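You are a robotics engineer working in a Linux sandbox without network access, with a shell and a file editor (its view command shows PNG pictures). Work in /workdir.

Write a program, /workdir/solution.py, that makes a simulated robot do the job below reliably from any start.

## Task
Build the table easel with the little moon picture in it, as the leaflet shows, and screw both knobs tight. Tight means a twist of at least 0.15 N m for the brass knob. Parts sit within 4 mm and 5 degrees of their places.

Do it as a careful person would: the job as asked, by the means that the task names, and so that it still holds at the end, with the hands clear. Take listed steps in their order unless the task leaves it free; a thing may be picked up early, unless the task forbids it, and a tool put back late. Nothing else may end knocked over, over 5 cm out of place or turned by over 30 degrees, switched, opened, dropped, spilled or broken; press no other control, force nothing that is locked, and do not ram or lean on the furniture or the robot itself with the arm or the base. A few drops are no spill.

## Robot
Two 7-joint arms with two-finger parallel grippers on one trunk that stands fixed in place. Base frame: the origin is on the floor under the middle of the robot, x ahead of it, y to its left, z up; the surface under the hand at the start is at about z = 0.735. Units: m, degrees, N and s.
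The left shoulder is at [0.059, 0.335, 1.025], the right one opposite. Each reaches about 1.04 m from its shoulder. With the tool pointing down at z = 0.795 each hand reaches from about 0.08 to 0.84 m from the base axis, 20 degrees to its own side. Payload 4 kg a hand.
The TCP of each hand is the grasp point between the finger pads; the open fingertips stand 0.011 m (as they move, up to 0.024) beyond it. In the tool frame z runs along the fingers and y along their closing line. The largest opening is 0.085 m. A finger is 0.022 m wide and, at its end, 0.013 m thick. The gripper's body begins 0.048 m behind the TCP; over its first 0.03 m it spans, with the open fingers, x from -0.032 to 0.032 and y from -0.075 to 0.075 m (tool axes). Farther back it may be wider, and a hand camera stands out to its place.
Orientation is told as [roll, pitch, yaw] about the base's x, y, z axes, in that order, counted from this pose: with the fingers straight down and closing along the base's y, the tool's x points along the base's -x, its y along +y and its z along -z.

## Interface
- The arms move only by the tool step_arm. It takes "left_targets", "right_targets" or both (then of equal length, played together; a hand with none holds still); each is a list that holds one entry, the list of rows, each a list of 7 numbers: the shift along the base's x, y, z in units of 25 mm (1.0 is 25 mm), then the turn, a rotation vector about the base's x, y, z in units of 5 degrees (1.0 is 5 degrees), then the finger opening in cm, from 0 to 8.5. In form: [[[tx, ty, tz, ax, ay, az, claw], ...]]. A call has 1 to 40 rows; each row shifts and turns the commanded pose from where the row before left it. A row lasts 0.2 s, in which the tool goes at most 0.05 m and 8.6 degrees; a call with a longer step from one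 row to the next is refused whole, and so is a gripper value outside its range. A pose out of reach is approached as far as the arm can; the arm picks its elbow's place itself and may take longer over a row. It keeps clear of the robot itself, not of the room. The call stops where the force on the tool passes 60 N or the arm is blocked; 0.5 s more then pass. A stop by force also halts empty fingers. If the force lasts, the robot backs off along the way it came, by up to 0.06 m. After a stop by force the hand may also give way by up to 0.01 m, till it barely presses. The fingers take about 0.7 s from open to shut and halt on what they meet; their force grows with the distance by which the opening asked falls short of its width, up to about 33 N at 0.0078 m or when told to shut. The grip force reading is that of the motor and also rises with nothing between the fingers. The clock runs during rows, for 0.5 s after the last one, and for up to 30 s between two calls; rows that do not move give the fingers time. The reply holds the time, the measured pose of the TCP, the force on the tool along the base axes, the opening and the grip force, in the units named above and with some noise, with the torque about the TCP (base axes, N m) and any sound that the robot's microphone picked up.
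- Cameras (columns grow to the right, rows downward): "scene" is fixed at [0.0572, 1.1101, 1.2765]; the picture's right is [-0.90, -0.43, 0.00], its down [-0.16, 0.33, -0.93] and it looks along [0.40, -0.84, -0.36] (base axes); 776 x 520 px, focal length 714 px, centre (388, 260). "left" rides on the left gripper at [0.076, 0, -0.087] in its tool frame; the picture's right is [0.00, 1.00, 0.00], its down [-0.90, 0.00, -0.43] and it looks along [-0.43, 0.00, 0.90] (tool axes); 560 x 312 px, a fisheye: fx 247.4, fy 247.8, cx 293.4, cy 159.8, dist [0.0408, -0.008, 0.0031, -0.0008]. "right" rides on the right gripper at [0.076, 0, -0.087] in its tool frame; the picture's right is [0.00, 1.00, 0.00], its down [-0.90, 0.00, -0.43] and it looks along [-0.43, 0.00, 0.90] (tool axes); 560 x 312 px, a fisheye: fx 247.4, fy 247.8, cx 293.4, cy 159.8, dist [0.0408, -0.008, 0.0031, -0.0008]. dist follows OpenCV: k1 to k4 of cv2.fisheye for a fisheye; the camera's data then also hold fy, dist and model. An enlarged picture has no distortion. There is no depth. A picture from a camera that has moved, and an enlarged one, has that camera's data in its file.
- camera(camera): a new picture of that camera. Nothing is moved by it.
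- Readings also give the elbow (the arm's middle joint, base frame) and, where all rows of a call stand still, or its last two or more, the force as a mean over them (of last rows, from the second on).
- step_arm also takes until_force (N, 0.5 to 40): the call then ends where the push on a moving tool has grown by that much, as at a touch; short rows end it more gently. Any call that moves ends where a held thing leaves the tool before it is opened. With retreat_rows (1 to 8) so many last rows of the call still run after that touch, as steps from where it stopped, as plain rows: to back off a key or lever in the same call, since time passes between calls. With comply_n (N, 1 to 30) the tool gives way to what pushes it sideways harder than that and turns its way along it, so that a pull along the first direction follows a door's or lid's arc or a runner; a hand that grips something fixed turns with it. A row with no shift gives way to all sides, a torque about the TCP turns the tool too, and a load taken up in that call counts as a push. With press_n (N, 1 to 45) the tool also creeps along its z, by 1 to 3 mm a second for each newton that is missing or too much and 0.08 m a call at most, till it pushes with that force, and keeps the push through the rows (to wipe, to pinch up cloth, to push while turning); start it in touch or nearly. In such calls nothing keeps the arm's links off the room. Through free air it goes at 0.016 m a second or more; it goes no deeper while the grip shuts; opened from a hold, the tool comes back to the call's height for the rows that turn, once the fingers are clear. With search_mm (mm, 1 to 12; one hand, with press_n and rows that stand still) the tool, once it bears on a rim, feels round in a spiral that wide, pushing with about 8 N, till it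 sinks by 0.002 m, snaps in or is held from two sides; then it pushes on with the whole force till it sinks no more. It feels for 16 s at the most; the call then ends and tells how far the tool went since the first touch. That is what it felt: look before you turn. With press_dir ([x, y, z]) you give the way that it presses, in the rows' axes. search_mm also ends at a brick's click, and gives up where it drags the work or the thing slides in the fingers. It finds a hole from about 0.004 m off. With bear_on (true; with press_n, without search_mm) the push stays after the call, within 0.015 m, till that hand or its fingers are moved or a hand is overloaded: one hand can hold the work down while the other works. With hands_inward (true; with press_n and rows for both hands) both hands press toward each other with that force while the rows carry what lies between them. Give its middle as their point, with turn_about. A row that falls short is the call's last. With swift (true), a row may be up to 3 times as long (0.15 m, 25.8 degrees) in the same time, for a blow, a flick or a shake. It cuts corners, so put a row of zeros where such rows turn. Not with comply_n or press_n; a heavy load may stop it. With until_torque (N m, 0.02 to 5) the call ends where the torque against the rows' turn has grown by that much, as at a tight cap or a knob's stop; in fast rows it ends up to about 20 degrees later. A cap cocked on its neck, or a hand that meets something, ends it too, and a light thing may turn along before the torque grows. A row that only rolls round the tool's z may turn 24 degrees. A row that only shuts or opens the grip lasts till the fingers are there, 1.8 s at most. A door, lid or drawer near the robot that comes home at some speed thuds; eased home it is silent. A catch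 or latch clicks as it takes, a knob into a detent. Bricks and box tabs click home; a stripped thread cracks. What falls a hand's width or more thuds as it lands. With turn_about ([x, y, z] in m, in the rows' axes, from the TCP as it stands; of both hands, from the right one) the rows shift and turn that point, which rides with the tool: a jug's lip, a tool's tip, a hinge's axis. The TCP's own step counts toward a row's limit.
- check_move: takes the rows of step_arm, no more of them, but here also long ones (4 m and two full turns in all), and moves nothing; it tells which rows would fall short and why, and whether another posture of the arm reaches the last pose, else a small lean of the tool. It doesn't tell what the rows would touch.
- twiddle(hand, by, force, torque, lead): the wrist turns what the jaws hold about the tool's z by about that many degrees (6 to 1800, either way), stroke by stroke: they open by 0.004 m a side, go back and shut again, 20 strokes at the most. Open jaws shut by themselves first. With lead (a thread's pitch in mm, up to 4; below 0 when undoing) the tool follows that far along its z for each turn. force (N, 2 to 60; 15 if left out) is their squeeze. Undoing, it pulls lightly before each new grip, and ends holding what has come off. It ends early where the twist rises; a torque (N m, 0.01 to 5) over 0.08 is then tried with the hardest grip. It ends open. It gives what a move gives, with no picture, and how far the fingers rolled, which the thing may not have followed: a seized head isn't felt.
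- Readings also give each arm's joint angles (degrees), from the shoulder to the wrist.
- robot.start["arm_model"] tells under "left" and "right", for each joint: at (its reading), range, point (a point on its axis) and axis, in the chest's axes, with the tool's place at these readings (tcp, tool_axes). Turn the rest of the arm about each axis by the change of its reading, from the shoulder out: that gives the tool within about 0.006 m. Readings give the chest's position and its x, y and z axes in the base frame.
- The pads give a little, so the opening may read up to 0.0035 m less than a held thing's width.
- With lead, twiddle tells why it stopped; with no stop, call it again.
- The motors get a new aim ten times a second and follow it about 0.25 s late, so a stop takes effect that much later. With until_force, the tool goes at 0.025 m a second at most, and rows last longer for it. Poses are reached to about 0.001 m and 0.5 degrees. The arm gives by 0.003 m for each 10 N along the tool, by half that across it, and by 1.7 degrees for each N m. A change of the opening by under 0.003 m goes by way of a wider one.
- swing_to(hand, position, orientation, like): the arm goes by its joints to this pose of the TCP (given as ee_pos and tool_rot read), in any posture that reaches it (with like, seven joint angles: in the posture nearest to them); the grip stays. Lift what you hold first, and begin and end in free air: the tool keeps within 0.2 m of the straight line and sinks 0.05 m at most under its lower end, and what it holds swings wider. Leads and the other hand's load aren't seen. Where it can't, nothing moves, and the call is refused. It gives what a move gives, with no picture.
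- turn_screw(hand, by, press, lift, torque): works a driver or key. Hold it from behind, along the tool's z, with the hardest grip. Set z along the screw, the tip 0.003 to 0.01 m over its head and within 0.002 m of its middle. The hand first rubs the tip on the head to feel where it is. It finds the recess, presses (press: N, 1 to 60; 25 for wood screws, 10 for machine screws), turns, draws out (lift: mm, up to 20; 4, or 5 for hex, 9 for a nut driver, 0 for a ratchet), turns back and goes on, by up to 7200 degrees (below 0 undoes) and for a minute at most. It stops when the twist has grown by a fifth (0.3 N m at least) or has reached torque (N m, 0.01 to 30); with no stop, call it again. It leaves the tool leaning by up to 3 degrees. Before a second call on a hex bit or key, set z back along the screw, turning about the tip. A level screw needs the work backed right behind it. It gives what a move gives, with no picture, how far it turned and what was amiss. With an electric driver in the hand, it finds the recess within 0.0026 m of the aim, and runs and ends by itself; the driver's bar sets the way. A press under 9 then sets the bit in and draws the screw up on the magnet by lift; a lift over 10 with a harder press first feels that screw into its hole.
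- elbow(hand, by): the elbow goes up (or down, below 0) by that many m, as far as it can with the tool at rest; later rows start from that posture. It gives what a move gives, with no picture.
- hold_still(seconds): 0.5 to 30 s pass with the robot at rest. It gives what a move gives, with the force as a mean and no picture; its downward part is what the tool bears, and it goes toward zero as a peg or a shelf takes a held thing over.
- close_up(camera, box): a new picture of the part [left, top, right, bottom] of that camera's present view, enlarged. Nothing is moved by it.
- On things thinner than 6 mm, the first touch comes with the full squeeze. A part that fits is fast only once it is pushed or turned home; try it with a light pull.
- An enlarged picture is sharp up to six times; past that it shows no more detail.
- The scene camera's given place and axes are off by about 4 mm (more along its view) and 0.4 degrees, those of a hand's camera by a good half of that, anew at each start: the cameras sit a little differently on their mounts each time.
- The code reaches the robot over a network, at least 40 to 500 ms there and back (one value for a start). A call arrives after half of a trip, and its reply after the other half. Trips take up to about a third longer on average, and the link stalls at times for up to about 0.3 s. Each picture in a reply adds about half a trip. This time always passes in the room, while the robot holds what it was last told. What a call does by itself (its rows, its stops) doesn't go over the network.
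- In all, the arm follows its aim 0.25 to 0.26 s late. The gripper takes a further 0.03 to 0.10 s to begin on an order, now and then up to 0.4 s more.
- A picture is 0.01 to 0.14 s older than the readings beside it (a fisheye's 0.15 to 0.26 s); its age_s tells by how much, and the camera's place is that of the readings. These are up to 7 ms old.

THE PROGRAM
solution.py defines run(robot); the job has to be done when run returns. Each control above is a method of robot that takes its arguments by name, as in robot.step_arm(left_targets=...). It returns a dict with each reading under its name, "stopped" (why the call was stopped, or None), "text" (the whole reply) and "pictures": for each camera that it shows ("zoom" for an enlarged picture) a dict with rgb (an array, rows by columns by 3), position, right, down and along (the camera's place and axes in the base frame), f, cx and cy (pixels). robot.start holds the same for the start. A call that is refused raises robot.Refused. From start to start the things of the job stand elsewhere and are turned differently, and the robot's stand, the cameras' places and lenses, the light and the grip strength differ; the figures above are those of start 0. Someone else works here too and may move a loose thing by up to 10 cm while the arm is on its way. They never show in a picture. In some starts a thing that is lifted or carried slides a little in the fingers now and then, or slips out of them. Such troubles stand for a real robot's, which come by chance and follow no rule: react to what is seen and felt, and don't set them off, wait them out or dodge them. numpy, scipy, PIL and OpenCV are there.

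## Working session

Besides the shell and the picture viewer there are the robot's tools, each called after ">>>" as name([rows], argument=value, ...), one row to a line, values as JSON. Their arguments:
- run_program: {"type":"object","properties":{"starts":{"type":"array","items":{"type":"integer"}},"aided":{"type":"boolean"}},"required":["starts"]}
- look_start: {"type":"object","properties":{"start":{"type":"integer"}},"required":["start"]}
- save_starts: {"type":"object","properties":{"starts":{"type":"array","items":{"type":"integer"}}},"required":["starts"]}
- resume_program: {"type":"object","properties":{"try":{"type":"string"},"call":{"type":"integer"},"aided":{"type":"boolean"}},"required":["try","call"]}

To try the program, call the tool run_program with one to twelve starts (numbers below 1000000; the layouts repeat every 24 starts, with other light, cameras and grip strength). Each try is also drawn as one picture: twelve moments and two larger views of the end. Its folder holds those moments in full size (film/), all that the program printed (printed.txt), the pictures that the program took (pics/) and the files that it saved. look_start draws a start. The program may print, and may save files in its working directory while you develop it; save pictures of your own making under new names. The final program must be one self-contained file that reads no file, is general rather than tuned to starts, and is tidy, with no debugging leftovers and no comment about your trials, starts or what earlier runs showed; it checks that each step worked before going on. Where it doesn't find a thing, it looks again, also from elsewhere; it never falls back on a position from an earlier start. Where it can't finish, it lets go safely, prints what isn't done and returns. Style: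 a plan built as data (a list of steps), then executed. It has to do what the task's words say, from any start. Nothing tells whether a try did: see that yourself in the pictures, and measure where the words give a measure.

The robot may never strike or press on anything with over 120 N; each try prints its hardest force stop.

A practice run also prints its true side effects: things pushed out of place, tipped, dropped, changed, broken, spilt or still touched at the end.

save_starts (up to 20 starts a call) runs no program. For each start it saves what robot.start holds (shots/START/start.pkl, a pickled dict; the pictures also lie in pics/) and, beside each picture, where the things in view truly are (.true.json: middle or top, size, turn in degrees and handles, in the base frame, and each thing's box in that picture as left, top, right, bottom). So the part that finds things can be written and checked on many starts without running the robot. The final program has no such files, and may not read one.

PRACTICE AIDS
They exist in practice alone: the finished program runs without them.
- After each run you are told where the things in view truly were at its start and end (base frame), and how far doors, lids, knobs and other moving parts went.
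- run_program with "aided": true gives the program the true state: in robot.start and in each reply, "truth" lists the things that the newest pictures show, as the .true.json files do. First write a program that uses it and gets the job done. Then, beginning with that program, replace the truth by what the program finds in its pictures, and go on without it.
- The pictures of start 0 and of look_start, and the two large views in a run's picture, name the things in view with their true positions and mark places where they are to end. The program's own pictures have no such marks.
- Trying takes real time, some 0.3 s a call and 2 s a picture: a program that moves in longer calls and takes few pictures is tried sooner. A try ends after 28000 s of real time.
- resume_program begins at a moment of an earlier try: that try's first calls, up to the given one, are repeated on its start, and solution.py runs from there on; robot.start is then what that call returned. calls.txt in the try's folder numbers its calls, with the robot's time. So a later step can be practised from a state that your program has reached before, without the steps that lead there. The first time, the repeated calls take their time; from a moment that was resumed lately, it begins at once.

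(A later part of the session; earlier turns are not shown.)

```bash
cd /workdir; dev/tr.sh 042_start121 285 297 260; echo; dev/tr.sh 042_start122 310 322 260; cd dev; python3 tru.py 042_start121 knob | head -5; python3 tru.py 042_start122 "top bar" | head -6
```

```text
   MOVE knob left grip (0.0 0.0 25.2 | 180.0 0.0 30.0) from (510.4 313.9 735.0 | 0.0 0.0 1.6) to (378.5 -67.8 917.1 | -5.3 -9.2 11.6) mount
286 t578.8 L n7 p[488.4 296.8 910.5] r[-1.9 1.5 -150.3] F[-1.3 -0.4 -0.6] T[0.0 0.02 0.05] w85.0   <aim/tr>
   refit knob 0.93 (510.1 313.8 735.0 | -0.0 0.0 1.6) moved (-0.3 -0.1 -0.0 | -0.0 0.0 -0.0) [0.91]
288 t581.0 L n4 p[511.3 314.5 818.0] r[0.0 -0.2 -148.3] F[-0.5 0.2 0.4] T[0.0 0.01 -0.02] w85.0   <go/tr>
   refit knob 0.95 (509.9 313.5 735.0 | -0.0 0.0 1.6) moved (-0.2 -0.2 0.0 | -0.0 0.0 -0.0) [0.95]
290 t582.9 L n1 p[511.3 314.4 818.4] r[0.1 -0.1 -148.3] F[0.4 -0.4 -0.3] T[-0.02 0.04 -0.02] w43.0   <pick_up/set_claw>
291 t584.3 L n3 p[509.5 313.5 794.9] r[0.1 -0.2 -148.3] F[0.3 -0.6 0.1] T[0.01 0.01 0.02] w43.0   <pick_up/settle>
292 t586.6 {until_force: 6}  L n7 p[508.1 312.8 760.5] r[0.0 -0.2 -148.3] F[1.0 0.0 0.1] T[0.01 -0.02 -0.03] w43.0   <pick_up/feel>
293 t588.0 L n1 p[508.1 312.9 760.7] r[0.1 -0.1 -148.3] F[0.3 -0.6 0.7] T[0.0 0.01 -0.02] w0.2   <pick_up/set_claw>
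294 t589.1 L n1 p[507.0 312.4 760.5] r[0.1 -0.1 -148.3] F[0.7 0.0 -0.5] T[-0.01 0.01 -0.01] w0.2   <pick_up/open_and_leave>
295 t590.5 L n1 p[507.1 312.5 760.6] r[0.1 -0.1 -148.3] F[-0.1 -0.5 -0.5] T[0.01 0.0 -0.04] w44.1   <open_and_leave/set_claw>
296 t592.4 L n5 p[507.3 314.0 821.0] r[0.1 -0.1 -148.3] F[0.0 -1.5 -0.7] T[0.03 -0.01 0.0] w44.1   <pick_up/open_and_leave>
!! TROUBLE the fingers did not close on the knob as they should mount/pick_up/pick_up
      base (418.4 -28.4 735.0 | 0.0 -0.0 71.2)  
      picture (429.6 -32.3 798.9 | -10.6 -0.0 71.2) placed 
      picture holder (615.4 140.0 735.0 | 0.0 0.0 -101.9)  
      ledge (417.7 -28.2 784.4 | -10.0 -0.0 71.2) placed 
      top bar (397.1 -21.2 899.3 | -10.6 -0.0 71.2) placed 
      mast (408.2 -77.8 750.1 | 10.6 0.0 -108.8) placed 
      mast (440.4 16.9 750.1 | 10.6 0.0 -108.8) placed 
      knob (370.1 206.6 735.0 | -0.0 0.0 -0.5)  
      knob (509.9 313.5 735.0 | -0.0 0.0 1.6)  lost
== 8 put the first knob on its stud call 296 cpu45
297 t595.0 L n9 p[346.7 330.7 1069.0] r[9.2 20.0 -177.5] F[0.5 -0.3 -0.2] T[0.0 0.03 0.04] w43.7   <park/tr>

   MOVE top bar right grip (0.0 -7.5 23.5 | 180.0 0.0 180.0) from (676.4 -276.6 735.0 | 0.0 -0.0 156.6) to (639.7 35.8 899.5 | -10.7 0.0 90.5) mount
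311 t605.1 R n6 p[651.7 -257.8 913.4] r[-1.7 1.7 149.7] F[0.3 0.3 -0.9] T[0.0 -0.03 0.0] w84.8   <aim/tr>
   refit top bar 0.98 (677.3 -276.4 735.0 | 0.0 0.0 156.8) moved (-0.7 -0.5 -0.0 | 0.0 0.0 0.1) [0.96]
313 t607.3 R n4 p[678.7 -268.2 819.0] r[-0.1 -0.1 156.7] F[0.2 -0.3 0.2] T[-0.01 0.02 0.03] w84.8   <go/tr>
   refit top bar 0.99 (677.4 -276.7 735.0 | -0.0 0.0 156.7) moved (-0.2 0.3 -0.0 | -0.0 0.0 -0.1) [0.99]
315 t609.1 R n1 p[678.6 -268.4 819.1] r[-0.1 0.0 156.6] F[0.5 -0.7 0.2] T[0.02 -0.03 -0.04] w61.2   <pick_up/set_claw>
316 t610.4 R n3 p[679.5 -270.0 794.0] r[-0.1 -0.1 156.6] F[0.0 0.1 1.0] T[0.02 0.01 -0.02] w61.2   <pick_up/settle>
317 t612.8 {until_force: 6}  R n8 p[681.5 -269.0 758.6] r[-0.1 -0.1 156.6] F[0.7 -0.1 0.3] T[0.0 0.0 -0.02] w61.2   <pick_up/feel>
318 t614.4 R n1 p[681.5 -269.0 758.9] r[-0.1 0.0 156.6] F[-0.8 0.2 -0.5] T[0.01 0.0 -0.01] w0.1   <pick_up/set_claw>
319 t615.5 R n1 p[682.2 -269.7 758.8] r[-0.1 0.0 156.6] F[-0.1 -0.2 -0.8] T[-0.02 0.01 0.0] w0.1   <pick_up/open_and_leave>
320 t617.0 R n1 p[681.9 -269.8 757.9] r[-0.1 0.0 156.6] F[0.7 0.3 -0.2] T[-0.02 -0.02 0.01] w61.5   <open_and_leave/set_claw>
321 t618.8 R n5 p[680.9 -269.0 818.7] r[-0.1 0.0 156.6] F[-0.1 0.3 1.2] T[0.01 -0.01 0.01] w61.5   <pick_up/open_and_leave>
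!! TROUBLE the fingers did not close on the top bar as they should mount/pick_up/pick_up
      base (661.6 36.0 735.1 | -0.0 0.0 90.5)  
      picture (673.4 36.1 799.0 | -10.7 0.0 90.5) placed 
      picture holder (725.0 220.0 735.0 | 0.0 0.0 -96.0)  
      ledge (660.8 36.0 784.4 | -10.0 0.0 90.5) placed 
      top bar (677.4 -276.7 735.0 | -0.0 0.0 156.7)  lost
      mast (667.4 86.0 750.1 | -0.0 -10.7 0.6) placed 
      mast (668.3 -14.0 750.2 | 10.7 -0.0 -89.5) placed 
      knob (644.8 350.5 735.0 | 0.0 0.0 3.2)  
      knob (615.7 276.6 735.0 | 0.0 0.0 0.4)  
== 7 put the top bar on the studs call 321 cpu55
322 t621.2 R n8 p[597.6 -330.5 1068.2] r[-8.8 19.9 177.7] F[0.6 -0.4 1.0] T[0.01 -0.04 0.0] w61.5   <park/tr>
3 [((370, 206, 744), 175, 0), ((511, 314, 744), 115, 0)]
299 [((370, 206, 744), 175, 0), ((483, 268, 744), 101, 0)]
330 [((370, -63, 968), 99, 11), ((370, 206, 744), 175, 0)]
334 [((370, 206, 744), 175, 0), ((373, -67, 947), 99, 11)]
350 [((370, 206, 744), 175, 0), ((374, -66, 931), -92, 11)]
3 [((680, -270, 744), 157, 0)]
324 [((670, -367, 744), 163, 0)]
344 [((670, -368, 744), 163, 0)]
349 [((672, -358, 744), 154, 0)]
374 [((672, -357, 744), 154, 0)]
380 [((635, 37, 959), 91, 11)]
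```

```bash
cd /workdir; export OMP_NUM_THREADS=1; python3 - <<'E'
import sys; sys.path.insert(0,'dev'); from sub import sub
sub('src/70_mounting.py','''    """Turn a knob on in small steps, reading the twist after each; True once it is tight.
''','''    """Turn a knob on in small steps, reading the twist after each; returns the twist once it is tight, or else 0.
''')
sub('src/70_mounting.py','''            if np.mean(twists[-3:]) > TIGHT:
                return True
        earlier += twists
        if np.mean(sorted(earlier)[-5:]) > TIGHT_ENOUGH:
            return True
        if len(twists) > 10 and np.mean(twists[-4:]) < 0.07:
            break
    return False
''','''            if (twist := np.mean(twists[-3:])) > TIGHT:
                return twist
        earlier += twists
        if (twist := np.mean(sorted(earlier)[-5:])) > TIGHT_ENOUGH:
            return twist
        if len(twists) > 10 and np.mean(twists[-4:]) < 0.07:
            break
    return 0.0
''')
sub('src/70_mounting.py','''    """Turn a knob down its thread, more slowly toward its end, and then tight."""''','''    """Turn a knob down its thread, more slowly toward its end, and then tight; returns the twist that it got."""''')
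sub('src/70_mounting.py','''            if tighten(work, arm, seated, twists):
                return
''','''            if twist := tighten(work, arm, seated, twists):
                return twist
''')
sub('src/80_plan.py','''        run_down(work, arm, base.pose @ in_base @ grip.pose)
''','''        twist = run_down(work, arm, base.pose @ in_base @ grip.pose)
''')
sub('src/80_plan.py','''    knob.finished = True
''','''    print(f'  the knob is tight at {twist:.2f} N m')
    knob.finished = True
''')
sub('dev/kin.py','''roll(work,arm,STROKE-arm.wrist)
G['run_down']''','''roll(work,arm,STROKE-arm.wrist)
    return .25
G['run_down']''')
E
./build.sh; (cd dev; python3 kin.py 3 | cut -c1-150); rm -rf dev/src_v9; cp -r src dev/src_v9; cp solution.py dev/final_v9.py
wc -l solution.py; awk 'length>120' solution.py | wc -l; grep -n "open(\|pickle\|truth\|import \|print(" solution.py | grep -v "room_to_open"; grep -n -i "trial\|\bruns\?\b\|start [0-9]\|debug\|todo" solution.py
python3 - <<'E'
import ast,re
src=open('/workdir/solution.py').read(); t=ast.parse(src)
names=[n.name for n in ast.walk(t) if isinstance(n,(ast.FunctionDef,ast.ClassDef))]+[x.id for n in t.body if isinstance(n,ast.Assign) for tg in n.targets for x in ast.walk(tg) if isinstance(x,ast.Name)]
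print('unused:',[n for n in set(names) if len(re.findall(r'\b'+n+r'\b',src))<2])
E
```

```text
  the knob is tight at 0.25 N m
  the knob is tight at 0.25 N m
3 ok mas:R11/78 mas:L25/75 led:R0/10 pic:L0/10 bar:R0/10 kno:L0/10 kno:L0/10 ctr ctr sw3 el5 t557 cpu11
2483 solution.py
0
7:import copy
8:import functools
9:import itertools
10:from collections import Counter, namedtuple
11:from contextlib import contextmanager
13:import cv2
14:import numpy as np
15:from scipy.linalg import expm, logm
16:from scipy.spatial.transform import Rotation
2302:        print(f'  {trouble}')
2390:    print(f'  the knob is tight at {twist:.2f} N m')
2477:        print(step.words)
2482:        print('not done:', '; '.join(later.words for later in PLAN[PLAN.index(step):]
2473:def run(robot):
unused: ['run', '__add__']
```

>>> run_program(starts=[135,137,139,9,10,14,16,18,20,21,22,23], aided=false)

```text
start 135: the program ran to its end; ended at 1044 s after 565 calls; force stops 0; side effects: none; picture: runs/043_start135/film.png
truly, at the start (base frame, m): easel base middle [0.579, 0.029, 0.761], turned -90.0 degrees; easel mast middle [0.59, 0.147, 0.742], turned -92.0 degrees; easel mast middle [0.561, 0.193, 0.742], turned -92.0 degrees; easel ledge middle [0.558, -0.132, 0.744], turned 173.0 degrees; easel top bar middle [0.571, -0.327, 0.744], turned -110.0 degrees; little moon picture middle [0.739, 0.196, 0.798], turned -89.0 degrees; brass knob middle [0.81, 0.146, 0.744], turned 154.0 degrees; brass knob middle [0.576, 0.241, 0.744], turned 104.0 degrees; leaflet middle [0.772, -0.163, 0.868], turned -88.0 degrees; sealed gold glitter bottle middle [0.53, 0.46, 0.793], turned -90.0 degrees; sealed silver metallic bottle middle [0.62, 0.47, 0.786], turned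 -90.0 degrees; picture holder middle [0.739, 0.196, 0.75], turned -89.0 degrees; caddy handle middle [0.62, 0.54, 0.791], turned 90.0 degrees; sealed base coat jar middle [0.54, 0.54, 0.772], turned -90.0 degrees
truly, at the end (base frame, m): easel base middle [0.545, 0.025, 0.761], turned 82.0 degrees; easel mast middle [0.558, 0.073, 0.839], turned -99.0 degrees; easel mast middle [0.545, -0.025, 0.839], turned 170.0 degrees; easel ledge middle [0.567, 0.022, 0.795], turned 82.0 degrees; easel top bar middle [0.546, 0.025, 0.909], turned 82.0 degrees; little moon picture middle [0.564, 0.021, 0.853], turned 82.0 degrees; brass knob middle [0.543, 0.075, 0.926], turned -106.0 degrees; brass knob middle [0.53, -0.023, 0.926], turned -179.0 degrees; sealed gold glitter bottle middle [0.53, 0.46, 0.793], turned -90.0 degrees; sealed silver metallic bottle middle [0.62, 0.47, 0.786], turned -90.0 degrees; caddy handle middle [0.62, 0.54, 0.791], turned 90.0 degrees; sealed base coat jar middle [0.54, 0.54, 0.772], turned -90.0 degrees; leaflet middle [0.772, -0.163, 0.868], turned -88.0 degrees; wide chip brush middle [0.697, 0.501, 0.751], turned 0.0 degrees; picture holder middle [0.739, 0.196, 0.75], turned -89.0 degrees; round mirror bezel middle [0.37, -0.585, 0.742], turned 90.0 degrees
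find the table
find the parts
set the base within reach
put in the first mast
put in the second mast
slide the ledge down the masts
slide the ledge down the masts
stand the picture on the ledge
put the top bar on the studs
put the first knob on its stud
screw the first knob tight
  the knob is tight at 0.26 N m
put the second knob on its stud
put the second knob on its stud
screw the second knob tight
  the knob is tight at 0.25 N m
see that the picture stands in the middle

start 137: the program ran to its end; ended at 1032 s after 548 calls; force stops 0; side effects: none; picture: runs/043_start137/film.png
truly, at the start (base frame, m): easel base middle [0.458, -0.047, 0.761], turned -166.0 degrees; easel mast middle [0.489, 0.071, 0.742], turned -86.0 degrees; easel mast middle [0.538, 0.143, 0.742], turned -92.0 degrees; easel ledge middle [0.465, -0.188, 0.744], turned -3.0 degrees; easel top bar middle [0.457, -0.348, 0.744], turned 0.0 degrees; little moon picture middle [0.705, 0.119, 0.798], turned -100.0 degrees; brass knob middle [0.457, 0.217, 0.744], turned 110.0 degrees; brass knob middle [0.52, 0.241, 0.744], turned 132.0 degrees; leaflet middle [0.677, -0.2, 0.868], turned -90.0 degrees; sealed gold glitter bottle middle [0.43, 0.41, 0.793], turned -90.0 degrees; sealed silver metallic bottle middle [0.52, 0.42, 0.786], turned -90.0 degrees; caddy handle middle [0.52, 0.49, 0.791], turned 90.0 degrees; sealed base coat jar middle [0.44, 0.49, 0.772], turned -90.0 degrees; picture holder middle [0.705, 0.119, 0.75], turned -100.0 degrees; wide chip brush middle [0.597, 0.451, 0.751], turned 0.0 degrees
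truly, at the end (base frame, m): easel base middle [0.455, -0.047, 0.761], turned -169.0 degrees; easel mast middle [0.502, -0.031, 0.839], turned -81.0 degrees; easel mast middle [0.405, -0.05, 0.839], turned -170.0 degrees; easel ledge middle [0.45, -0.025, 0.795], turned -169.0 degrees; easel top bar middle [0.455, -0.046, 0.909], turned -169.0 degrees; little moon picture middle [0.452, -0.028, 0.853], turned -169.0 degrees; brass knob middle [0.505, -0.046, 0.926], turned -180.0 degrees; brass knob middle [0.408, -0.065, 0.926], turned -148.0 degrees; sealed gold glitter bottle middle [0.43, 0.41, 0.793], turned -90.0 degrees; sealed silver metallic bottle middle [0.52, 0.42, 0.786], turned -90.0 degrees; caddy handle middle [0.52, 0.49, 0.791], turned 90.0 degrees; sealed base coat jar middle [0.44, 0.49, 0.772], turned -90.0 degrees; wide chip brush middle [0.597, 0.451, 0.751], turned 0.0 degrees; leaflet middle [0.677, -0.2, 0.868], turned -90.0 degrees; narrow chip brush middle [0.665, 0.451, 0.751], turned 0.0 degrees; brush rest middle [0.645, 0.462, 0.743], turned -90.0 degrees
find the table
find the parts
put in the first mast
put in the second mast
slide the ledge down the masts
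stand the picture on the ledge
stand the picture on the ledge
put the top bar on the studs
put the top bar on the studs
put the first knob on its stud
screw the first knob tight
  the knob is tight at 0.26 N m
put the second knob on its stud
screw the second knob tight
  the knob is tight at 0.23 N m
put the picture holder back
see that the picture stands in the middle

start 139: the program ran to its end; ended at 985 s after 524 calls; force stops 0; side effects: none; picture: runs/043_start139/film.png
truly, at the start (base frame, m): easel base middle [0.612, -0.065, 0.761], turned -79.0 degrees; easel mast middle [0.627, 0.078, 0.742], turned -71.0 degrees; easel mast middle [0.614, 0.139, 0.742], turned -91.0 degrees; easel ledge middle [0.63, -0.193, 0.744], turned 0.0 degrees; easel top bar middle [0.622, -0.319, 0.744], turned -43.0 degrees; little moon picture middle [0.734, 0.268, 0.798], turned -117.0 degrees; brass knob middle [0.631, 0.248, 0.744], turned 94.0 degrees; brass knob middle [0.633, 0.192, 0.744], turned -117.0 degrees; sealed gold glitter bottle middle [0.58, 0.41, 0.793], turned -90.0 degrees; sealed silver metallic bottle middle [0.67, 0.42, 0.786], turned -90.0 degrees; picture holder middle [0.734, 0.268, 0.75], turned -117.0 degrees; sealed base coat jar middle [0.59, 0.49, 0.772], turned -90.0 degrees; caddy handle middle [0.67, 0.49, 0.791], turned 90.0 degrees; wide chip brush middle [0.747, 0.451, 0.751], turned 0.0 degrees
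truly, at the end (base frame, m): easel base middle [0.597, -0.056, 0.761], turned 87.0 degrees; easel mast middle [0.605, -0.006, 0.839], turned -95.0 degrees; easel mast middle [0.6, -0.106, 0.839], turned 175.0 degrees; easel ledge middle [0.618, -0.057, 0.794], turned 87.0 degrees; easel top bar middle [0.597, -0.055, 0.909], turned 87.0 degrees; little moon picture middle [0.615, -0.059, 0.853], turned 87.0 degrees; brass knob middle [0.585, -0.105, 0.926], turned 173.0 degrees; brass knob middle [0.59, -0.005, 0.926], turned -24.0 degrees; sealed gold glitter bottle middle [0.58, 0.41, 0.793], turned -90.0 degrees; sealed silver metallic bottle middle [0.67, 0.42, 0.786], turned -90.0 degrees; caddy handle middle [0.67, 0.49, 0.791], turned 90.0 degrees; sealed base coat jar middle [0.59, 0.49, 0.772], turned -90.0 degrees; picture holder middle [0.734, 0.268, 0.75], turned -117.0 degrees; wide chip brush middle [0.747, 0.451, 0.751], turned 0.0 degrees; leaflet middle [0.827, -0.2, 0.868], turned -90.0 degrees; narrow chip brush middle [0.815, 0.451, 0.751], turned 0.0 degrees
find the table
find the parts
set the base within reach
put in the first mast
put in the second mast
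slide the ledge down the masts
slide the ledge down the masts
stand the picture on the ledge
put the top bar on the studs
put the first knob on its stud
screw the first knob tight
  the knob is tight at 0.21 N m
put the second knob on its stud
screw the second knob tight
  the knob is tight at 0.19 N m
see that the picture stands in the middle

start 9: the program ran to its end; ended at 1178 s after 640 calls; force stops 0; side effects: none; picture: runs/043_start9/film.png
truly, at the start (base frame, m): easel base middle [0.668, 0.002, 0.761], turned 110.0 degrees; easel mast middle [0.722, 0.13, 0.742], turned -89.0 degrees; easel mast middle [0.665, 0.184, 0.742], turned -105.0 degrees; easel ledge middle [0.676, -0.138, 0.744], turned 4.0 degrees; easel top bar middle [0.671, -0.24, 0.744], turned 11.0 degrees; little moon picture middle [0.847, 0.262, 0.798], turned -103.0 degrees; brass knob middle [0.692, 0.303, 0.744], turned -145.0 degrees; brass knob middle [0.746, 0.26, 0.744], turned 97.0 degrees; sealed gold glitter bottle middle [0.63, 0.46, 0.793], turned -90.0 degrees; leaflet middle [0.879, -0.138, 0.868], turned -91.0 degrees; sealed silver metallic bottle middle [0.72, 0.47, 0.786], turned -90.0 degrees; sealed base coat jar middle [0.64, 0.54, 0.772], turned -90.0 degrees
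truly, at the end (base frame, m): easel base middle [0.648, -0.017, 0.761], turned 80.0 degrees; easel mast middle [0.662, 0.031, 0.839], turned -101.0 degrees; easel mast middle [0.645, -0.067, 0.839], turned 169.0 degrees; easel ledge middle [0.669, -0.021, 0.794], turned 80.0 degrees; easel top bar middle [0.648, -0.016, 0.909], turned 80.0 degrees; little moon picture middle [0.666, -0.019, 0.853], turned 80.0 degrees; brass knob middle [0.63, -0.064, 0.926], turned -57.0 degrees; brass knob middle [0.646, 0.034, 0.926], turned -159.0 degrees; sealed gold glitter bottle middle [0.63, 0.46, 0.793], turned -90.0 degrees; sealed silver metallic bottle middle [0.72, 0.47, 0.786], turned -90.0 degrees; caddy handle middle [0.72, 0.54, 0.791], turned 90.0 degrees; sealed base coat jar middle [0.64, 0.54, 0.772], turned -90.0 degrees; wide chip brush middle [0.797, 0.501, 0.751], turned 0.0 degrees; picture holder middle [0.846, 0.263, 0.75], turned -103.0 degrees; leaflet middle [0.879, -0.138, 0.868], turned -91.0 degrees; round mirror bezel middle [0.47, -0.585, 0.742], turned 90.0 degrees
find the table
find the parts
set the base within reach
put in the first mast
put in the second mast
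put in the second mast
slide the ledge down the masts
stand the picture on the ledge
stand the picture on the ledge
put the top bar on the studs
put the first knob on its stud
screw the first knob tight
  the knob is tight at 0.24 N m
put the second knob on its stud
screw the second knob tight
  the knob is tight at 0.26 N m
put the picture holder back
put the picture holder back
see that the picture stands in the middle
see that the picture stands in the middle

start 10: the program ran to its end; ended at 1135 s after 619 calls; force stops 0; side effects: none; picture: runs/043_start10/film.png
truly, at the start (base frame, m): easel base middle [0.574, 0.015, 0.761], turned -101.0 degrees; easel mast middle [0.592, 0.149, 0.742], turned -89.0 degrees; easel mast middle [0.59, 0.195, 0.742], turned -90.0 degrees; easel ledge middle [0.579, -0.128, 0.744], turned 4.0 degrees; easel top bar middle [0.561, -0.26, 0.744], turned 6.0 degrees; little moon picture middle [0.735, 0.243, 0.798], turned -96.0 degrees; brass knob middle [0.623, 0.246, 0.744], turned -2.0 degrees; brass knob middle [0.534, 0.24, 0.744], turned 31.0 degrees; leaflet middle [0.777, -0.156, 0.868], turned -90.0 degrees; sealed gold glitter bottle middle [0.53, 0.46, 0.793], turned -90.0 degrees; sealed silver metallic bottle middle [0.62, 0.47, 0.786], turned -90.0 degrees
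truly, at the end (base frame, m): easel base middle [0.554, 0.018, 0.761], turned 76.0 degrees; easel mast middle [0.572, 0.065, 0.839], turned -105.0 degrees; easel mast middle [0.548, -0.031, 0.839], turned -105.0 degrees; easel ledge middle [0.576, 0.013, 0.795], turned 76.0 degrees; easel top bar middle [0.554, 0.019, 0.909], turned 76.0 degrees; little moon picture middle [0.572, 0.013, 0.853], turned 76.0 degrees; brass knob middle [0.556, 0.069, 0.926], turned 159.0 degrees; brass knob middle [0.532, -0.027, 0.926], turned 100.0 degrees; sealed gold glitter bottle middle [0.53, 0.46, 0.793], turned -90.0 degrees; sealed silver metallic bottle middle [0.62, 0.47, 0.786], turned -90.0 degrees; caddy handle middle [0.62, 0.54, 0.791], turned 90.0 degrees; sealed base coat jar middle [0.54, 0.54, 0.772], turned -90.0 degrees; wide chip brush middle [0.697, 0.501, 0.751], turned 0.0 degrees; leaflet middle [0.777, -0.156, 0.868], turned -90.0 degrees; picture holder middle [0.734, 0.244, 0.75], turned -96.0 degrees; round mirror bezel middle [0.37, -0.585, 0.742], turned 90.0 degrees
find the table
find the parts
set the base within reach
put in the first mast
put in the second mast
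slide the ledge down the masts
slide the ledge down the masts
stand the picture on the ledge
  the picture slipped out of the fingers
stand the picture on the ledge
put the top bar on the studs
put the first knob on its stud
screw the first knob tight
  the knob is tight at 0.23 N m
put the second knob on its stud
  the knob slipped out of the fingers
put the second knob on its stud
screw the second knob tight
  the knob is tight at 0.21 N m
see that the picture stands in the middle

start 14: the program ran to its end; ended at 1093 s after 561 calls; force stops 0; side effects: none; picture: runs/043_start14/film.png
truly, at the start (base frame, m): easel base middle [0.618, 0.087, 0.761], turned 89.0 degrees; easel mast middle [0.688, 0.213, 0.742], turned -89.0 degrees; easel mast middle [0.619, 0.253, 0.742], turned -93.0 degrees; easel ledge middle [0.619, -0.053, 0.744], turned 3.0 degrees; easel top bar middle [0.617, -0.242, 0.744], turned 170.0 degrees; little moon picture middle [0.763, 0.324, 0.798], turned -96.0 degrees; brass knob middle [0.753, 0.144, 0.744], turned 178.0 degrees; brass knob middle [0.686, 0.356, 0.744], turned 179.0 degrees; leaflet middle [0.827, -0.1, 0.868], turned -90.0 degrees
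truly, at the end (base frame, m): easel base middle [0.623, 0.076, 0.761], turned 84.0 degrees; easel mast middle [0.634, 0.125, 0.839], turned 172.0 degrees; easel mast middle [0.624, 0.026, 0.839], turned 172.0 degrees; easel ledge middle [0.644, 0.074, 0.795], turned 85.0 degrees; easel top bar middle [0.623, 0.076, 0.909], turned 84.0 degrees; little moon picture middle [0.642, 0.074, 0.853], turned 85.0 degrees; brass knob middle [0.618, 0.127, 0.926], turned -69.0 degrees; brass knob middle [0.609, 0.027, 0.926], turned -90.0 degrees; sealed gold glitter bottle middle [0.58, 0.51, 0.793], turned -90.0 degrees; sealed silver metallic bottle middle [0.67, 0.52, 0.786], turned -90.0 degrees; picture holder middle [0.73, 0.32, 0.75], turned -95.0 degrees; caddy handle middle [0.67, 0.59, 0.791], turned 90.0 degrees; sealed base coat jar middle [0.59, 0.59, 0.772], turned -90.0 degrees; round mirror bezel middle [0.42, -0.535, 0.742], turned 90.0 degrees; wide chip brush middle [0.747, 0.551, 0.751], turned 0.0 degrees; leaflet middle [0.827, -0.1, 0.868], turned -90.0 degrees
find the table
find the parts
put in the first mast
put in the first mast
put in the second mast
put in the second mast
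slide the ledge down the masts
stand the picture on the ledge
stand the picture on the ledge
put the top bar on the studs
put the first knob on its stud
screw the first knob tight
  the knob is tight at 0.25 N m
put the second knob on its stud
put the second knob on its stud
screw the second knob tight
  the knob is tight at 0.24 N m
see that the picture stands in the middle

start 16: the program ran to its end; ended at 989 s after 556 calls; force stops 0; side effects: none; picture: runs/043_start16/film.png
truly, at the start (base frame, m): easel base middle [0.556, -0.001, 0.761], turned -174.0 degrees; easel mast middle [0.577, 0.105, 0.742], turned -95.0 degrees; easel mast middle [0.561, 0.194, 0.742], turned -87.0 degrees; easel ledge middle [0.565, -0.173, 0.744], turned 1.0 degrees; easel top bar middle [0.557, -0.287, 0.744], turned 85.0 degrees; little moon picture middle [0.768, 0.163, 0.798], turned -98.0 degrees; brass knob middle [0.581, 0.241, 0.744], turned 42.0 degrees; brass knob middle [0.727, 0.366, 0.744], turned 75.0 degrees; leaflet middle [0.777, -0.15, 0.868], turned -90.0 degrees; sealed gold glitter bottle middle [0.53, 0.46, 0.793], turned -90.0 degrees; sealed silver metallic bottle middle [0.62, 0.47, 0.786], turned -90.0 degrees; picture holder middle [0.768, 0.163, 0.75], turned -98.0 degrees; caddy handle middle [0.62, 0.54, 0.791], turned 90.0 degrees; sealed base coat jar middle [0.54, 0.54, 0.772], turned -90.0 degrees
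truly, at the end (base frame, m): easel base middle [0.549, -0.002, 0.761], turned 84.0 degrees; easel mast middle [0.56, 0.047, 0.839], turned -98.0 degrees; easel mast middle [0.549, -0.052, 0.839], turned 171.0 degrees; easel ledge middle [0.57, -0.004, 0.795], turned 84.0 degrees; easel top bar middle [0.549, -0.002, 0.909], turned 84.0 degrees; little moon picture middle [0.567, -0.006, 0.853], turned 84.0 degrees; brass knob middle [0.534, -0.05, 0.926], turned 120.0 degrees; brass knob middle [0.544, 0.048, 0.926], turned -109.0 degrees; sealed gold glitter bottle middle [0.53, 0.46, 0.793], turned -90.0 degrees; sealed silver metallic bottle middle [0.62, 0.47, 0.786], turned -90.0 degrees; caddy handle middle [0.62, 0.54, 0.791], turned 90.0 degrees; sealed base coat jar middle [0.54, 0.54, 0.772], turned -90.0 degrees; wide chip brush middle [0.697, 0.501, 0.751], turned 0.0 degrees; leaflet middle [0.777, -0.15, 0.868], turned -90.0 degrees; round mirror bezel middle [0.37, -0.585, 0.742], turned 90.0 degrees; narrow chip brush middle [0.765, 0.501, 0.751], turned 0.0 degrees
find the table
find the parts
set the base within reach
put in the first mast
put in the second mast
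slide the ledge down the masts
stand the picture on the ledge
stand the picture on the ledge
put the top bar on the studs
put the first knob on its stud
screw the first knob tight
  the knob is tight at 0.24 N m
put the second knob on its stud
screw the second knob tight
  the knob is tight at 0.30 N m
put the picture holder back
see that the picture stands in the middle

start 18: the program ran to its end; ended at 1115 s after 479 calls; force stops 0; side effects: none; picture: runs/043_start18/film.png
truly, at the start (base frame, m): easel base middle [0.566, 0.039, 0.761], turned 4.0 degrees; easel mast middle [0.627, 0.165, 0.742], turned -100.0 degrees; easel mast middle [0.592, 0.259, 0.742], turned -83.0 degrees; easel ledge middle [0.579, -0.1, 0.744], turned -11.0 degrees; easel top bar middle [0.585, -0.241, 0.744], turned 124.0 degrees; little moon picture middle [0.764, 0.286, 0.798], turned -108.0 degrees; brass knob middle [0.613, 0.321, 0.744], turned 29.0 degrees; brass knob middle [0.627, 0.388, 0.744], turned 154.0 degrees; sealed gold glitter bottle middle [0.53, 0.51, 0.793], turned -90.0 degrees; leaflet middle [0.779, -0.119, 0.868], turned -90.0 degrees; sealed silver metallic bottle middle [0.62, 0.52, 0.786], turned -90.0 degrees
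truly, at the end (base frame, m): easel base middle [0.569, 0.045, 0.761], turned 3.0 degrees; easel mast middle [0.519, 0.036, 0.839], turned -88.0 degrees; easel mast middle [0.619, 0.042, 0.839], turned -177.0 degrees; easel ledge middle [0.57, 0.023, 0.795], turned 3.0 degrees; easel top bar middle [0.568, 0.045, 0.909], turned 4.0 degrees; little moon picture middle [0.569, 0.026, 0.853], turned 3.0 degrees; brass knob middle [0.618, 0.058, 0.926], turned 144.0 degrees; brass knob middle [0.519, 0.052, 0.926], turned -94.0 degrees; sealed gold glitter bottle middle [0.53, 0.51, 0.793], turned -90.0 degrees; sealed silver metallic bottle middle [0.62, 0.52, 0.786], turned -90.0 degrees; caddy handle middle [0.62, 0.59, 0.791], turned 90.0 degrees; sealed base coat jar middle [0.54, 0.59, 0.772], turned -90.0 degrees; round mirror bezel middle [0.37, -0.535, 0.742], turned 90.0 degrees; picture holder middle [0.764, 0.286, 0.75], turned -108.0 degrees; wide chip brush middle [0.697, 0.551, 0.751], turned 0.0 degrees; leaflet middle [0.779, -0.119, 0.868], turned -90.0 degrees
truly, parts that move: left window handle turns from 0 (shut) to 90 (open) degrees: 0 at the start, 0 to 0 on the way, 0 at the end; right window handle turns from 0 (shut) to 90 (open) degrees: 0 at the start, 0 to 0 on the way, 0 at the end
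find the table
find the parts
put in the first mast
put in the second mast
slide the ledge down the masts
stand the picture on the ledge
put the top bar on the studs
put the first knob on its stud
screw the first knob tight
  the knob is tight at 0.23 N m
put the second knob on its stud
screw the second knob tight
  the knob is tight at 0.23 N m
see that the picture stands in the middle

start 20: the program ran to its end; ended at 1085 s after 563 calls; force stops 0; side effects: none; picture: runs/043_start20/film.png
truly, at the start (base frame, m): easel base middle [0.554, -0.009, 0.761], turned -97.0 degrees; easel mast middle [0.642, 0.133, 0.742], turned -98.0 degrees; easel mast middle [0.617, 0.189, 0.742], turned -88.0 degrees; easel ledge middle [0.573, -0.162, 0.744], turned 9.0 degrees; easel top bar middle [0.568, -0.298, 0.744], turned -111.0 degrees; little moon picture middle [0.783, 0.231, 0.798], turned -109.0 degrees; brass knob middle [0.559, 0.272, 0.744], turned -155.0 degrees; brass knob middle [0.639, 0.312, 0.744], turned -14.0 degrees; sealed gold glitter bottle middle [0.53, 0.46, 0.793], turned -90.0 degrees; leaflet middle [0.777, -0.15, 0.868], turned -90.0 degrees; sealed silver metallic bottle middle [0.62, 0.47, 0.786], turned -90.0 degrees; picture holder middle [0.783, 0.231, 0.75], turned -109.0 degrees; caddy handle middle [0.62, 0.54, 0.791], turned 90.0 degrees; sealed base coat jar middle [0.54, 0.54, 0.772], turned -90.0 degrees; wide chip brush middle [0.697, 0.501, 0.751], turned 0.0 degrees
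truly, at the end (base frame, m): easel base middle [0.549, 0.004, 0.761], turned 82.0 degrees; easel mast middle [0.562, 0.052, 0.839], turned -100.0 degrees; easel mast middle [0.548, -0.046, 0.839], turned -100.0 degrees; easel ledge middle [0.57, 0.001, 0.795], turned 82.0 degrees; easel top bar middle [0.549, 0.004, 0.909], turned 82.0 degrees; little moon picture middle [0.567, 0.0, 0.853], turned 82.0 degrees; brass knob middle [0.533, -0.044, 0.926], turned -82.0 degrees; brass knob middle [0.547, 0.055, 0.926], turned 89.0 degrees; sealed gold glitter bottle middle [0.53, 0.46, 0.793], turned -90.0 degrees; sealed silver metallic bottle middle [0.62, 0.47, 0.786], turned -90.0 degrees; caddy handle middle [0.62, 0.54, 0.791], turned 90.0 degrees; sealed base coat jar middle [0.54, 0.54, 0.772], turned -90.0 degrees; wide chip brush middle [0.697, 0.501, 0.751], turned 0.0 degrees; leaflet middle [0.777, -0.15, 0.868], turned -90.0 degrees; round mirror bezel middle [0.37, -0.585, 0.742], turned 90.0 degrees; picture holder middle [0.78, 0.232, 0.75], turned -109.0 degrees
find the table
find the parts
set the base within reach
put in the first mast
put in the second mast
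put in the second mast
slide the ledge down the masts
stand the picture on the ledge
stand the picture on the ledge
put the top bar on the studs
put the first knob on its stud
screw the first knob tight
  the knob is tight at 0.23 N m
put the second knob on its stud
screw the second knob tight
  the knob is tight at 0.24 N m
put the picture holder back
see that the picture stands in the middle

start 21: the program ran to its end; ended at 3694 s after 1030 calls; force stops 0; side effects: none; picture: runs/043_start21/film.png
truly, at the start (base frame, m): easel base middle [0.594, 0.09, 0.761], turned -87.0 degrees; easel mast middle [0.575, 0.2, 0.742], turned -88.0 degrees; easel mast middle [0.616, 0.253, 0.742], turned -88.0 degrees; easel ledge middle [0.564, -0.044, 0.744], turned 6.0 degrees; easel top bar middle [0.579, -0.168, 0.744], turned 9.0 degrees; little moon picture middle [0.71, 0.356, 0.798], turned -69.0 degrees; brass knob middle [0.718, 0.15, 0.744], turned -53.0 degrees; brass knob middle [0.482, 0.1, 0.744], turned 27.0 degrees; sealed gold glitter bottle middle [0.53, 0.51, 0.793], turned -90.0 degrees; leaflet middle [0.78, -0.115, 0.868], turned -90.0 degrees; picture holder middle [0.71, 0.356, 0.75], turned -69.0 degrees; sealed silver metallic bottle middle [0.62, 0.52, 0.786], turned -90.0 degrees; caddy handle middle [0.62, 0.59, 0.791], turned 90.0 degrees; sealed base coat jar middle [0.54, 0.59, 0.772], turned -90.0 degrees
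truly, at the end (base frame, m): easel base middle [0.546, 0.08, 0.761], turned 90.0 degrees; easel mast middle [0.552, 0.03, 0.839], turned -179.0 degrees; easel mast middle [0.551, 0.129, 0.839], turned -180.0 degrees; easel ledge middle [0.568, 0.08, 0.795], turned 91.0 degrees; easel top bar middle [0.579, -0.168, 0.744], turned 9.0 degrees; little moon picture middle [0.564, 0.08, 0.853], turned 91.0 degrees; brass knob middle [0.718, 0.15, 0.744], turned -53.0 degrees; brass knob middle [0.482, 0.1, 0.744], turned 27.0 degrees; sealed gold glitter bottle middle [0.53, 0.51, 0.793], turned -90.0 degrees; sealed silver metallic bottle middle [0.62, 0.52, 0.786], turned -90.0 degrees; picture holder middle [0.709, 0.356, 0.75], turned -69.0 degrees; caddy handle middle [0.62, 0.59, 0.791], turned 90.0 degrees; sealed base coat jar middle [0.54, 0.59, 0.772], turned -90.0 degrees; round mirror bezel middle [0.37, -0.535, 0.742], turned 90.0 degrees; wide chip brush middle [0.697, 0.551, 0.751], turned 0.0 degrees; leaflet middle [0.78, -0.115, 0.868], turned -90.0 degrees
truly, parts that move: left window handle turns from 0 (shut) to 90 (open) degrees: 0 at the start, 0 to 0 on the way, 0 at the end; right window handle turns from 0 (shut) to 90 (open) degrees: 0 at the start, 0 to 0 on the way, 0 at the end
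find the table
find the parts
set the base within reach
put in the first mast
put in the second mast
  the fingers did not close on the mast as they should
put in the second mast
  the fingers did not close on the mast as they should
put in the second mast
put in the second mast
slide the ledge down the masts
slide the ledge down the masts
stand the picture on the ledge
put the top bar on the studs
  the top bar slipped out of the fingers
put the top bar on the studs
  the top bar is not in sight
put the top bar on the studs
  the top bar is not in sight
put the top bar on the studs
  the top bar is not in sight
put the top bar on the studs
  the top bar is not in sight
put the top bar on the studs
  the top bar is not in sight
put the top bar on the studs
  the top bar is not in sight
put the top bar on the studs
  the top bar is not in sight
put the top bar on the studs
  the top bar is not in sight
put the top bar on the studs
  the top bar is not in sight
put the top bar on the studs
  the top bar is not in sight
put the top bar on the studs
  the top bar is not in sight
not done: put the top bar on the studs; put the first knob on its stud; screw the first knob tight; put the second knob on its stud; screw the second knob tight; see that the picture stands in the middle

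start 22: the program ran to its end; ended at 1108 s after 607 calls; force stops 0; side effects: none; picture: runs/043_start22/film.png
truly, at the start (base frame, m): easel base middle [0.581, 0.047, 0.761], turned -88.0 degrees; easel mast middle [0.604, 0.186, 0.742], turned -81.0 degrees; easel mast middle [0.6, 0.275, 0.742], turned -90.0 degrees; easel ledge middle [0.58, -0.093, 0.744], turned 0.0 degrees; easel top bar middle [0.568, -0.214, 0.744], turned -16.0 degrees; little moon picture middle [0.79, 0.219, 0.798], turned -101.0 degrees; brass knob middle [0.472, 0.021, 0.744], turned -18.0 degrees; brass knob middle [0.714, 0.337, 0.744], turned 80.0 degrees; leaflet middle [0.777, -0.1, 0.868], turned -90.0 degrees; sealed gold glitter bottle middle [0.53, 0.51, 0.793], turned -90.0 degrees; sealed silver metallic bottle middle [0.62, 0.52, 0.786], turned -90.0 degrees; picture holder middle [0.79, 0.219, 0.75], turned -101.0 degrees
truly, at the end (base frame, m): easel base middle [0.549, 0.049, 0.761], turned 84.0 degrees; easel mast middle [0.56, 0.097, 0.839], turned 173.0 degrees; easel mast middle [0.55, -0.002, 0.839], turned 172.0 degrees; easel ledge middle [0.57, 0.046, 0.795], turned 84.0 degrees; easel top bar middle [0.549, 0.049, 0.909], turned 84.0 degrees; little moon picture middle [0.567, 0.044, 0.853], turned 85.0 degrees; brass knob middle [0.544, 0.099, 0.926], turned -171.0 degrees; brass knob middle [0.535, 0.0, 0.926], turned 162.0 degrees; sealed gold glitter bottle middle [0.53, 0.51, 0.793], turned -90.0 degrees; sealed silver metallic bottle middle [0.62, 0.52, 0.786], turned -90.0 degrees; caddy handle middle [0.62, 0.59, 0.791], turned 90.0 degrees; sealed base coat jar middle [0.54, 0.59, 0.772], turned -90.0 degrees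; round mirror bezel middle [0.37, -0.535, 0.742], turned 90.0 degrees; wide chip brush middle [0.697, 0.551, 0.751], turned 0.0 degrees; leaflet middle [0.777, -0.1, 0.868], turned -90.0 degrees; long gold ray middle [0.455, -0.629, 0.742], turned 3.0 degrees
find the table
find the parts
set the base within reach
put in the first mast
put in the second mast
slide the ledge down the masts
slide the ledge down the masts
stand the picture on the ledge
stand the picture on the ledge
put the top bar on the studs
put the first knob on its stud
screw the first knob tight
  the knob is tight at 0.26 N m
put the second knob on its stud
put the second knob on its stud
  there is no room to grip the knob
put the second knob on its stud
  the knob slipped out of the fingers
put the second knob on its stud
screw the second knob tight
  the knob is tight at 0.24 N m
put the picture holder back
see that the picture stands in the middle

start 23: the program ran to its end; ended at 1008 s after 556 calls; force stops 0; side effects: none; picture: runs/043_start23/film.png
truly, at the start (base frame, m): easel base middle [0.586, -0.059, 0.761], turned -85.0 degrees; easel mast middle [0.597, 0.064, 0.742], turned -89.0 degrees; easel mast middle [0.59, 0.118, 0.742], turned -89.0 degrees; easel ledge middle [0.553, -0.231, 0.744], turned 16.0 degrees; easel top bar middle [0.556, -0.36, 0.744], turned -167.0 degrees; little moon picture middle [0.806, 0.084, 0.798], turned -93.0 degrees; brass knob middle [0.48, -0.146, 0.744], turned -34.0 degrees; brass knob middle [0.67, 0.254, 0.744], turned 25.0 degrees; leaflet middle [0.776, -0.243, 0.868], turned -89.0 degrees; sealed gold glitter bottle middle [0.53, 0.36, 0.793], turned -90.0 degrees; picture holder middle [0.806, 0.084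, 0.75], turned -93.0 degrees; sealed silver metallic bottle middle [0.62, 0.37, 0.786], turned -90.0 degrees
truly, at the end (base frame, m): easel base middle [0.565, -0.065, 0.761], turned 89.0 degrees; easel mast middle [0.572, -0.015, 0.839], turned -92.0 degrees; easel mast middle [0.57, -0.115, 0.839], turned -93.0 degrees; easel ledge middle [0.587, -0.065, 0.795], turned 89.0 degrees; easel top bar middle [0.566, -0.065, 0.909], turned 89.0 degrees; little moon picture middle [0.584, -0.066, 0.853], turned 90.0 degrees; brass knob middle [0.556, -0.015, 0.926], turned -113.0 degrees; brass knob middle [0.555, -0.115, 0.926], turned 111.0 degrees; sealed gold glitter bottle middle [0.53, 0.36, 0.793], turned -90.0 degrees; caddy handle middle [0.62, 0.44, 0.791], turned 90.0 degrees; sealed silver metallic bottle middle [0.62, 0.37, 0.786], turned -90.0 degrees; sealed base coat jar middle [0.54, 0.44, 0.772], turned -90.0 degrees; wide chip brush middle [0.697, 0.401, 0.751], turned 0.0 degrees; leaflet middle [0.776, -0.243, 0.868], turned -89.0 degrees; brush rest middle [0.745, 0.412, 0.743], turned -90.0 degrees; narrow chip brush middle [0.765, 0.401, 0.751], turned 0.0 degrees
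find the table
find the parts
set the base within reach
put in the first mast
put in the second mast
slide the ledge down the masts
stand the picture on the ledge
stand the picture on the ledge
put the top bar on the studs
put the first knob on its stud
screw the first knob tight
  the knob is tight at 0.26 N m
put the second knob on its stud
screw the second knob tight
  the knob is tight at 0.23 N m
put the picture holder back
see that the picture stands in the middle
```

View /workdir/runs/043_start21/film.png

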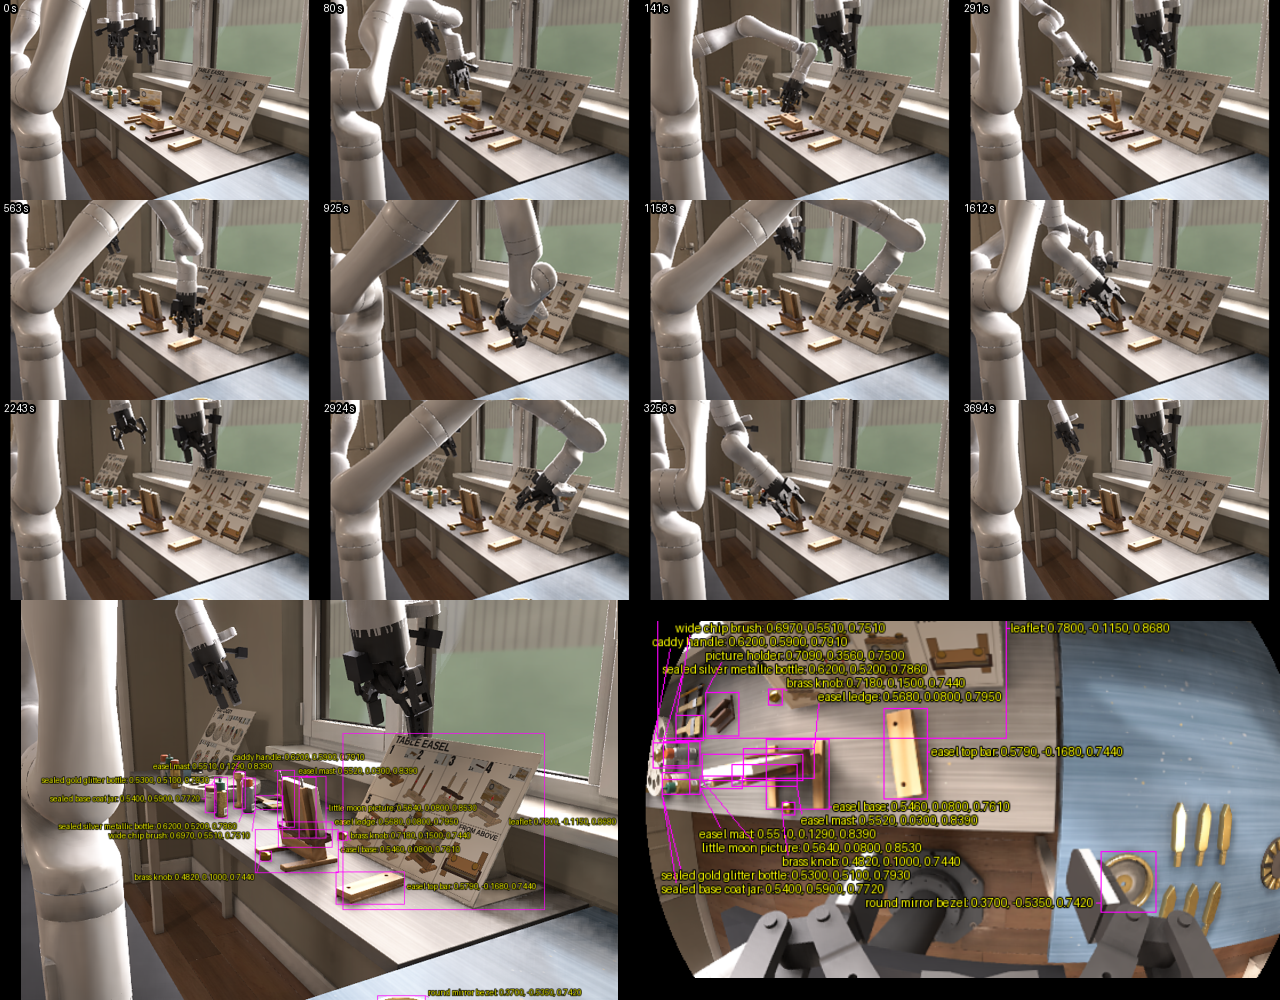

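```bash
cd /workdir; ls runs/043_start21/pics | grep png | sed -n '60,140p' | tr '\n' ' '; echo; sed -n '330,420p' runs/043_start21/calls.txt | tr '\n' ';'
```

```text
1065_zoom.png 1067_zoom.png 1069_zoom.png 1071_zoom.png 1073_zoom.png 1077_zoom.png 1079_zoom.png 107_zoom.png 1081_zoom.png 1083_zoom.png 1086_zoom.png 1088_zoom.png 108_zoom.png 1091_zoom.png 1093_zoom.png 1095_zoom.png 1097_zoom.png 1099_zoom.png 1101_zoom.png 1103_zoom.png 1105_zoom.png 111_zoom.png 112_zoom.png 115_zoom.png 125_zoom.png 126_zoom.png 131_zoom.png 132_zoom.png 134_zoom.png 137_zoom.png 146_zoom.png 147_zoom.png 149_zoom.png 151_zoom.png 158_zoom.png 161_zoom.png 164_zoom.png 172_zoom.png 173_zoom.png 176_zoom.png 178_zoom.png 184_zoom.png 187_zoom.png 190_zoom.png 195_zoom.png 198_zoom.png 207_zoom.png 208_zoom.png 210_zoom.png 212_zoom.png 218_zoom.png 222_zoom.png 223_zoom.png 227_zoom.png 229_zoom.png 231_zoom.png 241_zoom.png 242_zoom.png 247_zoom.png 248_zoom.png 251_zoom.png 253_zoom.png 258_zoom.png 261_zoom.png 270_zoom.png 271_zoom.png 273_zoom.png 275_zoom.png 281_zoom.png 286_zoom.png 287_zoom.png 291_zoom.png 292_zoom.png 294_zoom.png 302_zoom.png 303_zoom.png 308_zoom.png 309_zoom.png 311_zoom.png 313_zoom.png 318_zoom.png 
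330 618.1 s step_arm;331 618.3 s close_up;332 621.2 s step_arm;333 621.4 s close_up;334 622.8 s step_arm;335 625.5 s elbow;336 631.8 s step_arm;337 632.0 s close_up;338 645.1 s step_arm;339 645.2 s close_up;340 661.2 s step_arm;341 661.4 s close_up;342 664.0 s step_arm;343 666.6 s elbow;344 668.0 s step_arm;345 668.1 s close_up;346 675.4 s step_arm;347 675.6 s close_up;348 689.6 s step_arm;349 689.8 s close_up;350 703.0 s step_arm;351 703.2 s close_up;352 707.8 s step_arm;353 708.1 s close_up;354 714.5 s step_arm;355 714.7 s close_up;356 722.1 s step_arm;357 723.8 s elbow;358 726.6 s step_arm;359 727.0 s close_up;360 739.6 s step_arm;361 739.8 s close_up;362 742.2 s step_arm;363 742.4 s close_up;364 743.7 s step_arm;365 743.9 s close_up;366 754.6 s step_arm;367 754.8 s close_up;368 768.7 s step_arm;369 768.9 s close_up;370 772.6 s step_arm;371 772.8 s close_up;372 774.2 s step_arm;373 774.4 s close_up;374 787.6 s step_arm;375 787.8 s close_up;376 805.7 s step_arm;377 805.9 s close_up;378 823.2 s step_arm;379 825.9 s swing_to;380 827.4 s step_arm;381 827.6 s close_up;382 828.0 s close_up;383 838.5 s step_arm;384 838.7 s close_up;385 844.0 s step_arm;386 844.2 s close_up;387 851.5 s step_arm;388 851.7 s close_up;389 860.0 s step_arm;390 860.2 s close_up;391 872.3 s step_arm;392 872.5 s close_up;393 875.7 s step_arm;394 875.9 s close_up;395 882.8 s step_arm;396 883.0 s close_up;397 896.2 s step_arm;398 896.4 s close_up;399 911.9 s step_arm;400 912.0 s close_up;401 914.5 s step_arm;402 917.2 s elbow;403 917.4 s close_up;404 925.3 s step_arm;405 928.8 s elbow;406 931.1 s step_arm;407 931.2 s close_up;408 948.1 s step_arm;409 948.2 s close_up;410 966.0 s step_arm;411 966.1 s close_up;412 968.6 s step_arm;413 968.8 s close_up;414 970.2 s step_arm;415 970.5 s close_up;416 985.2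 s step_arm;417 985.5 s close_up;418 1003.6 s step_arm;419 1003.8 s close_up;420 1007.5 s step_arm;
```

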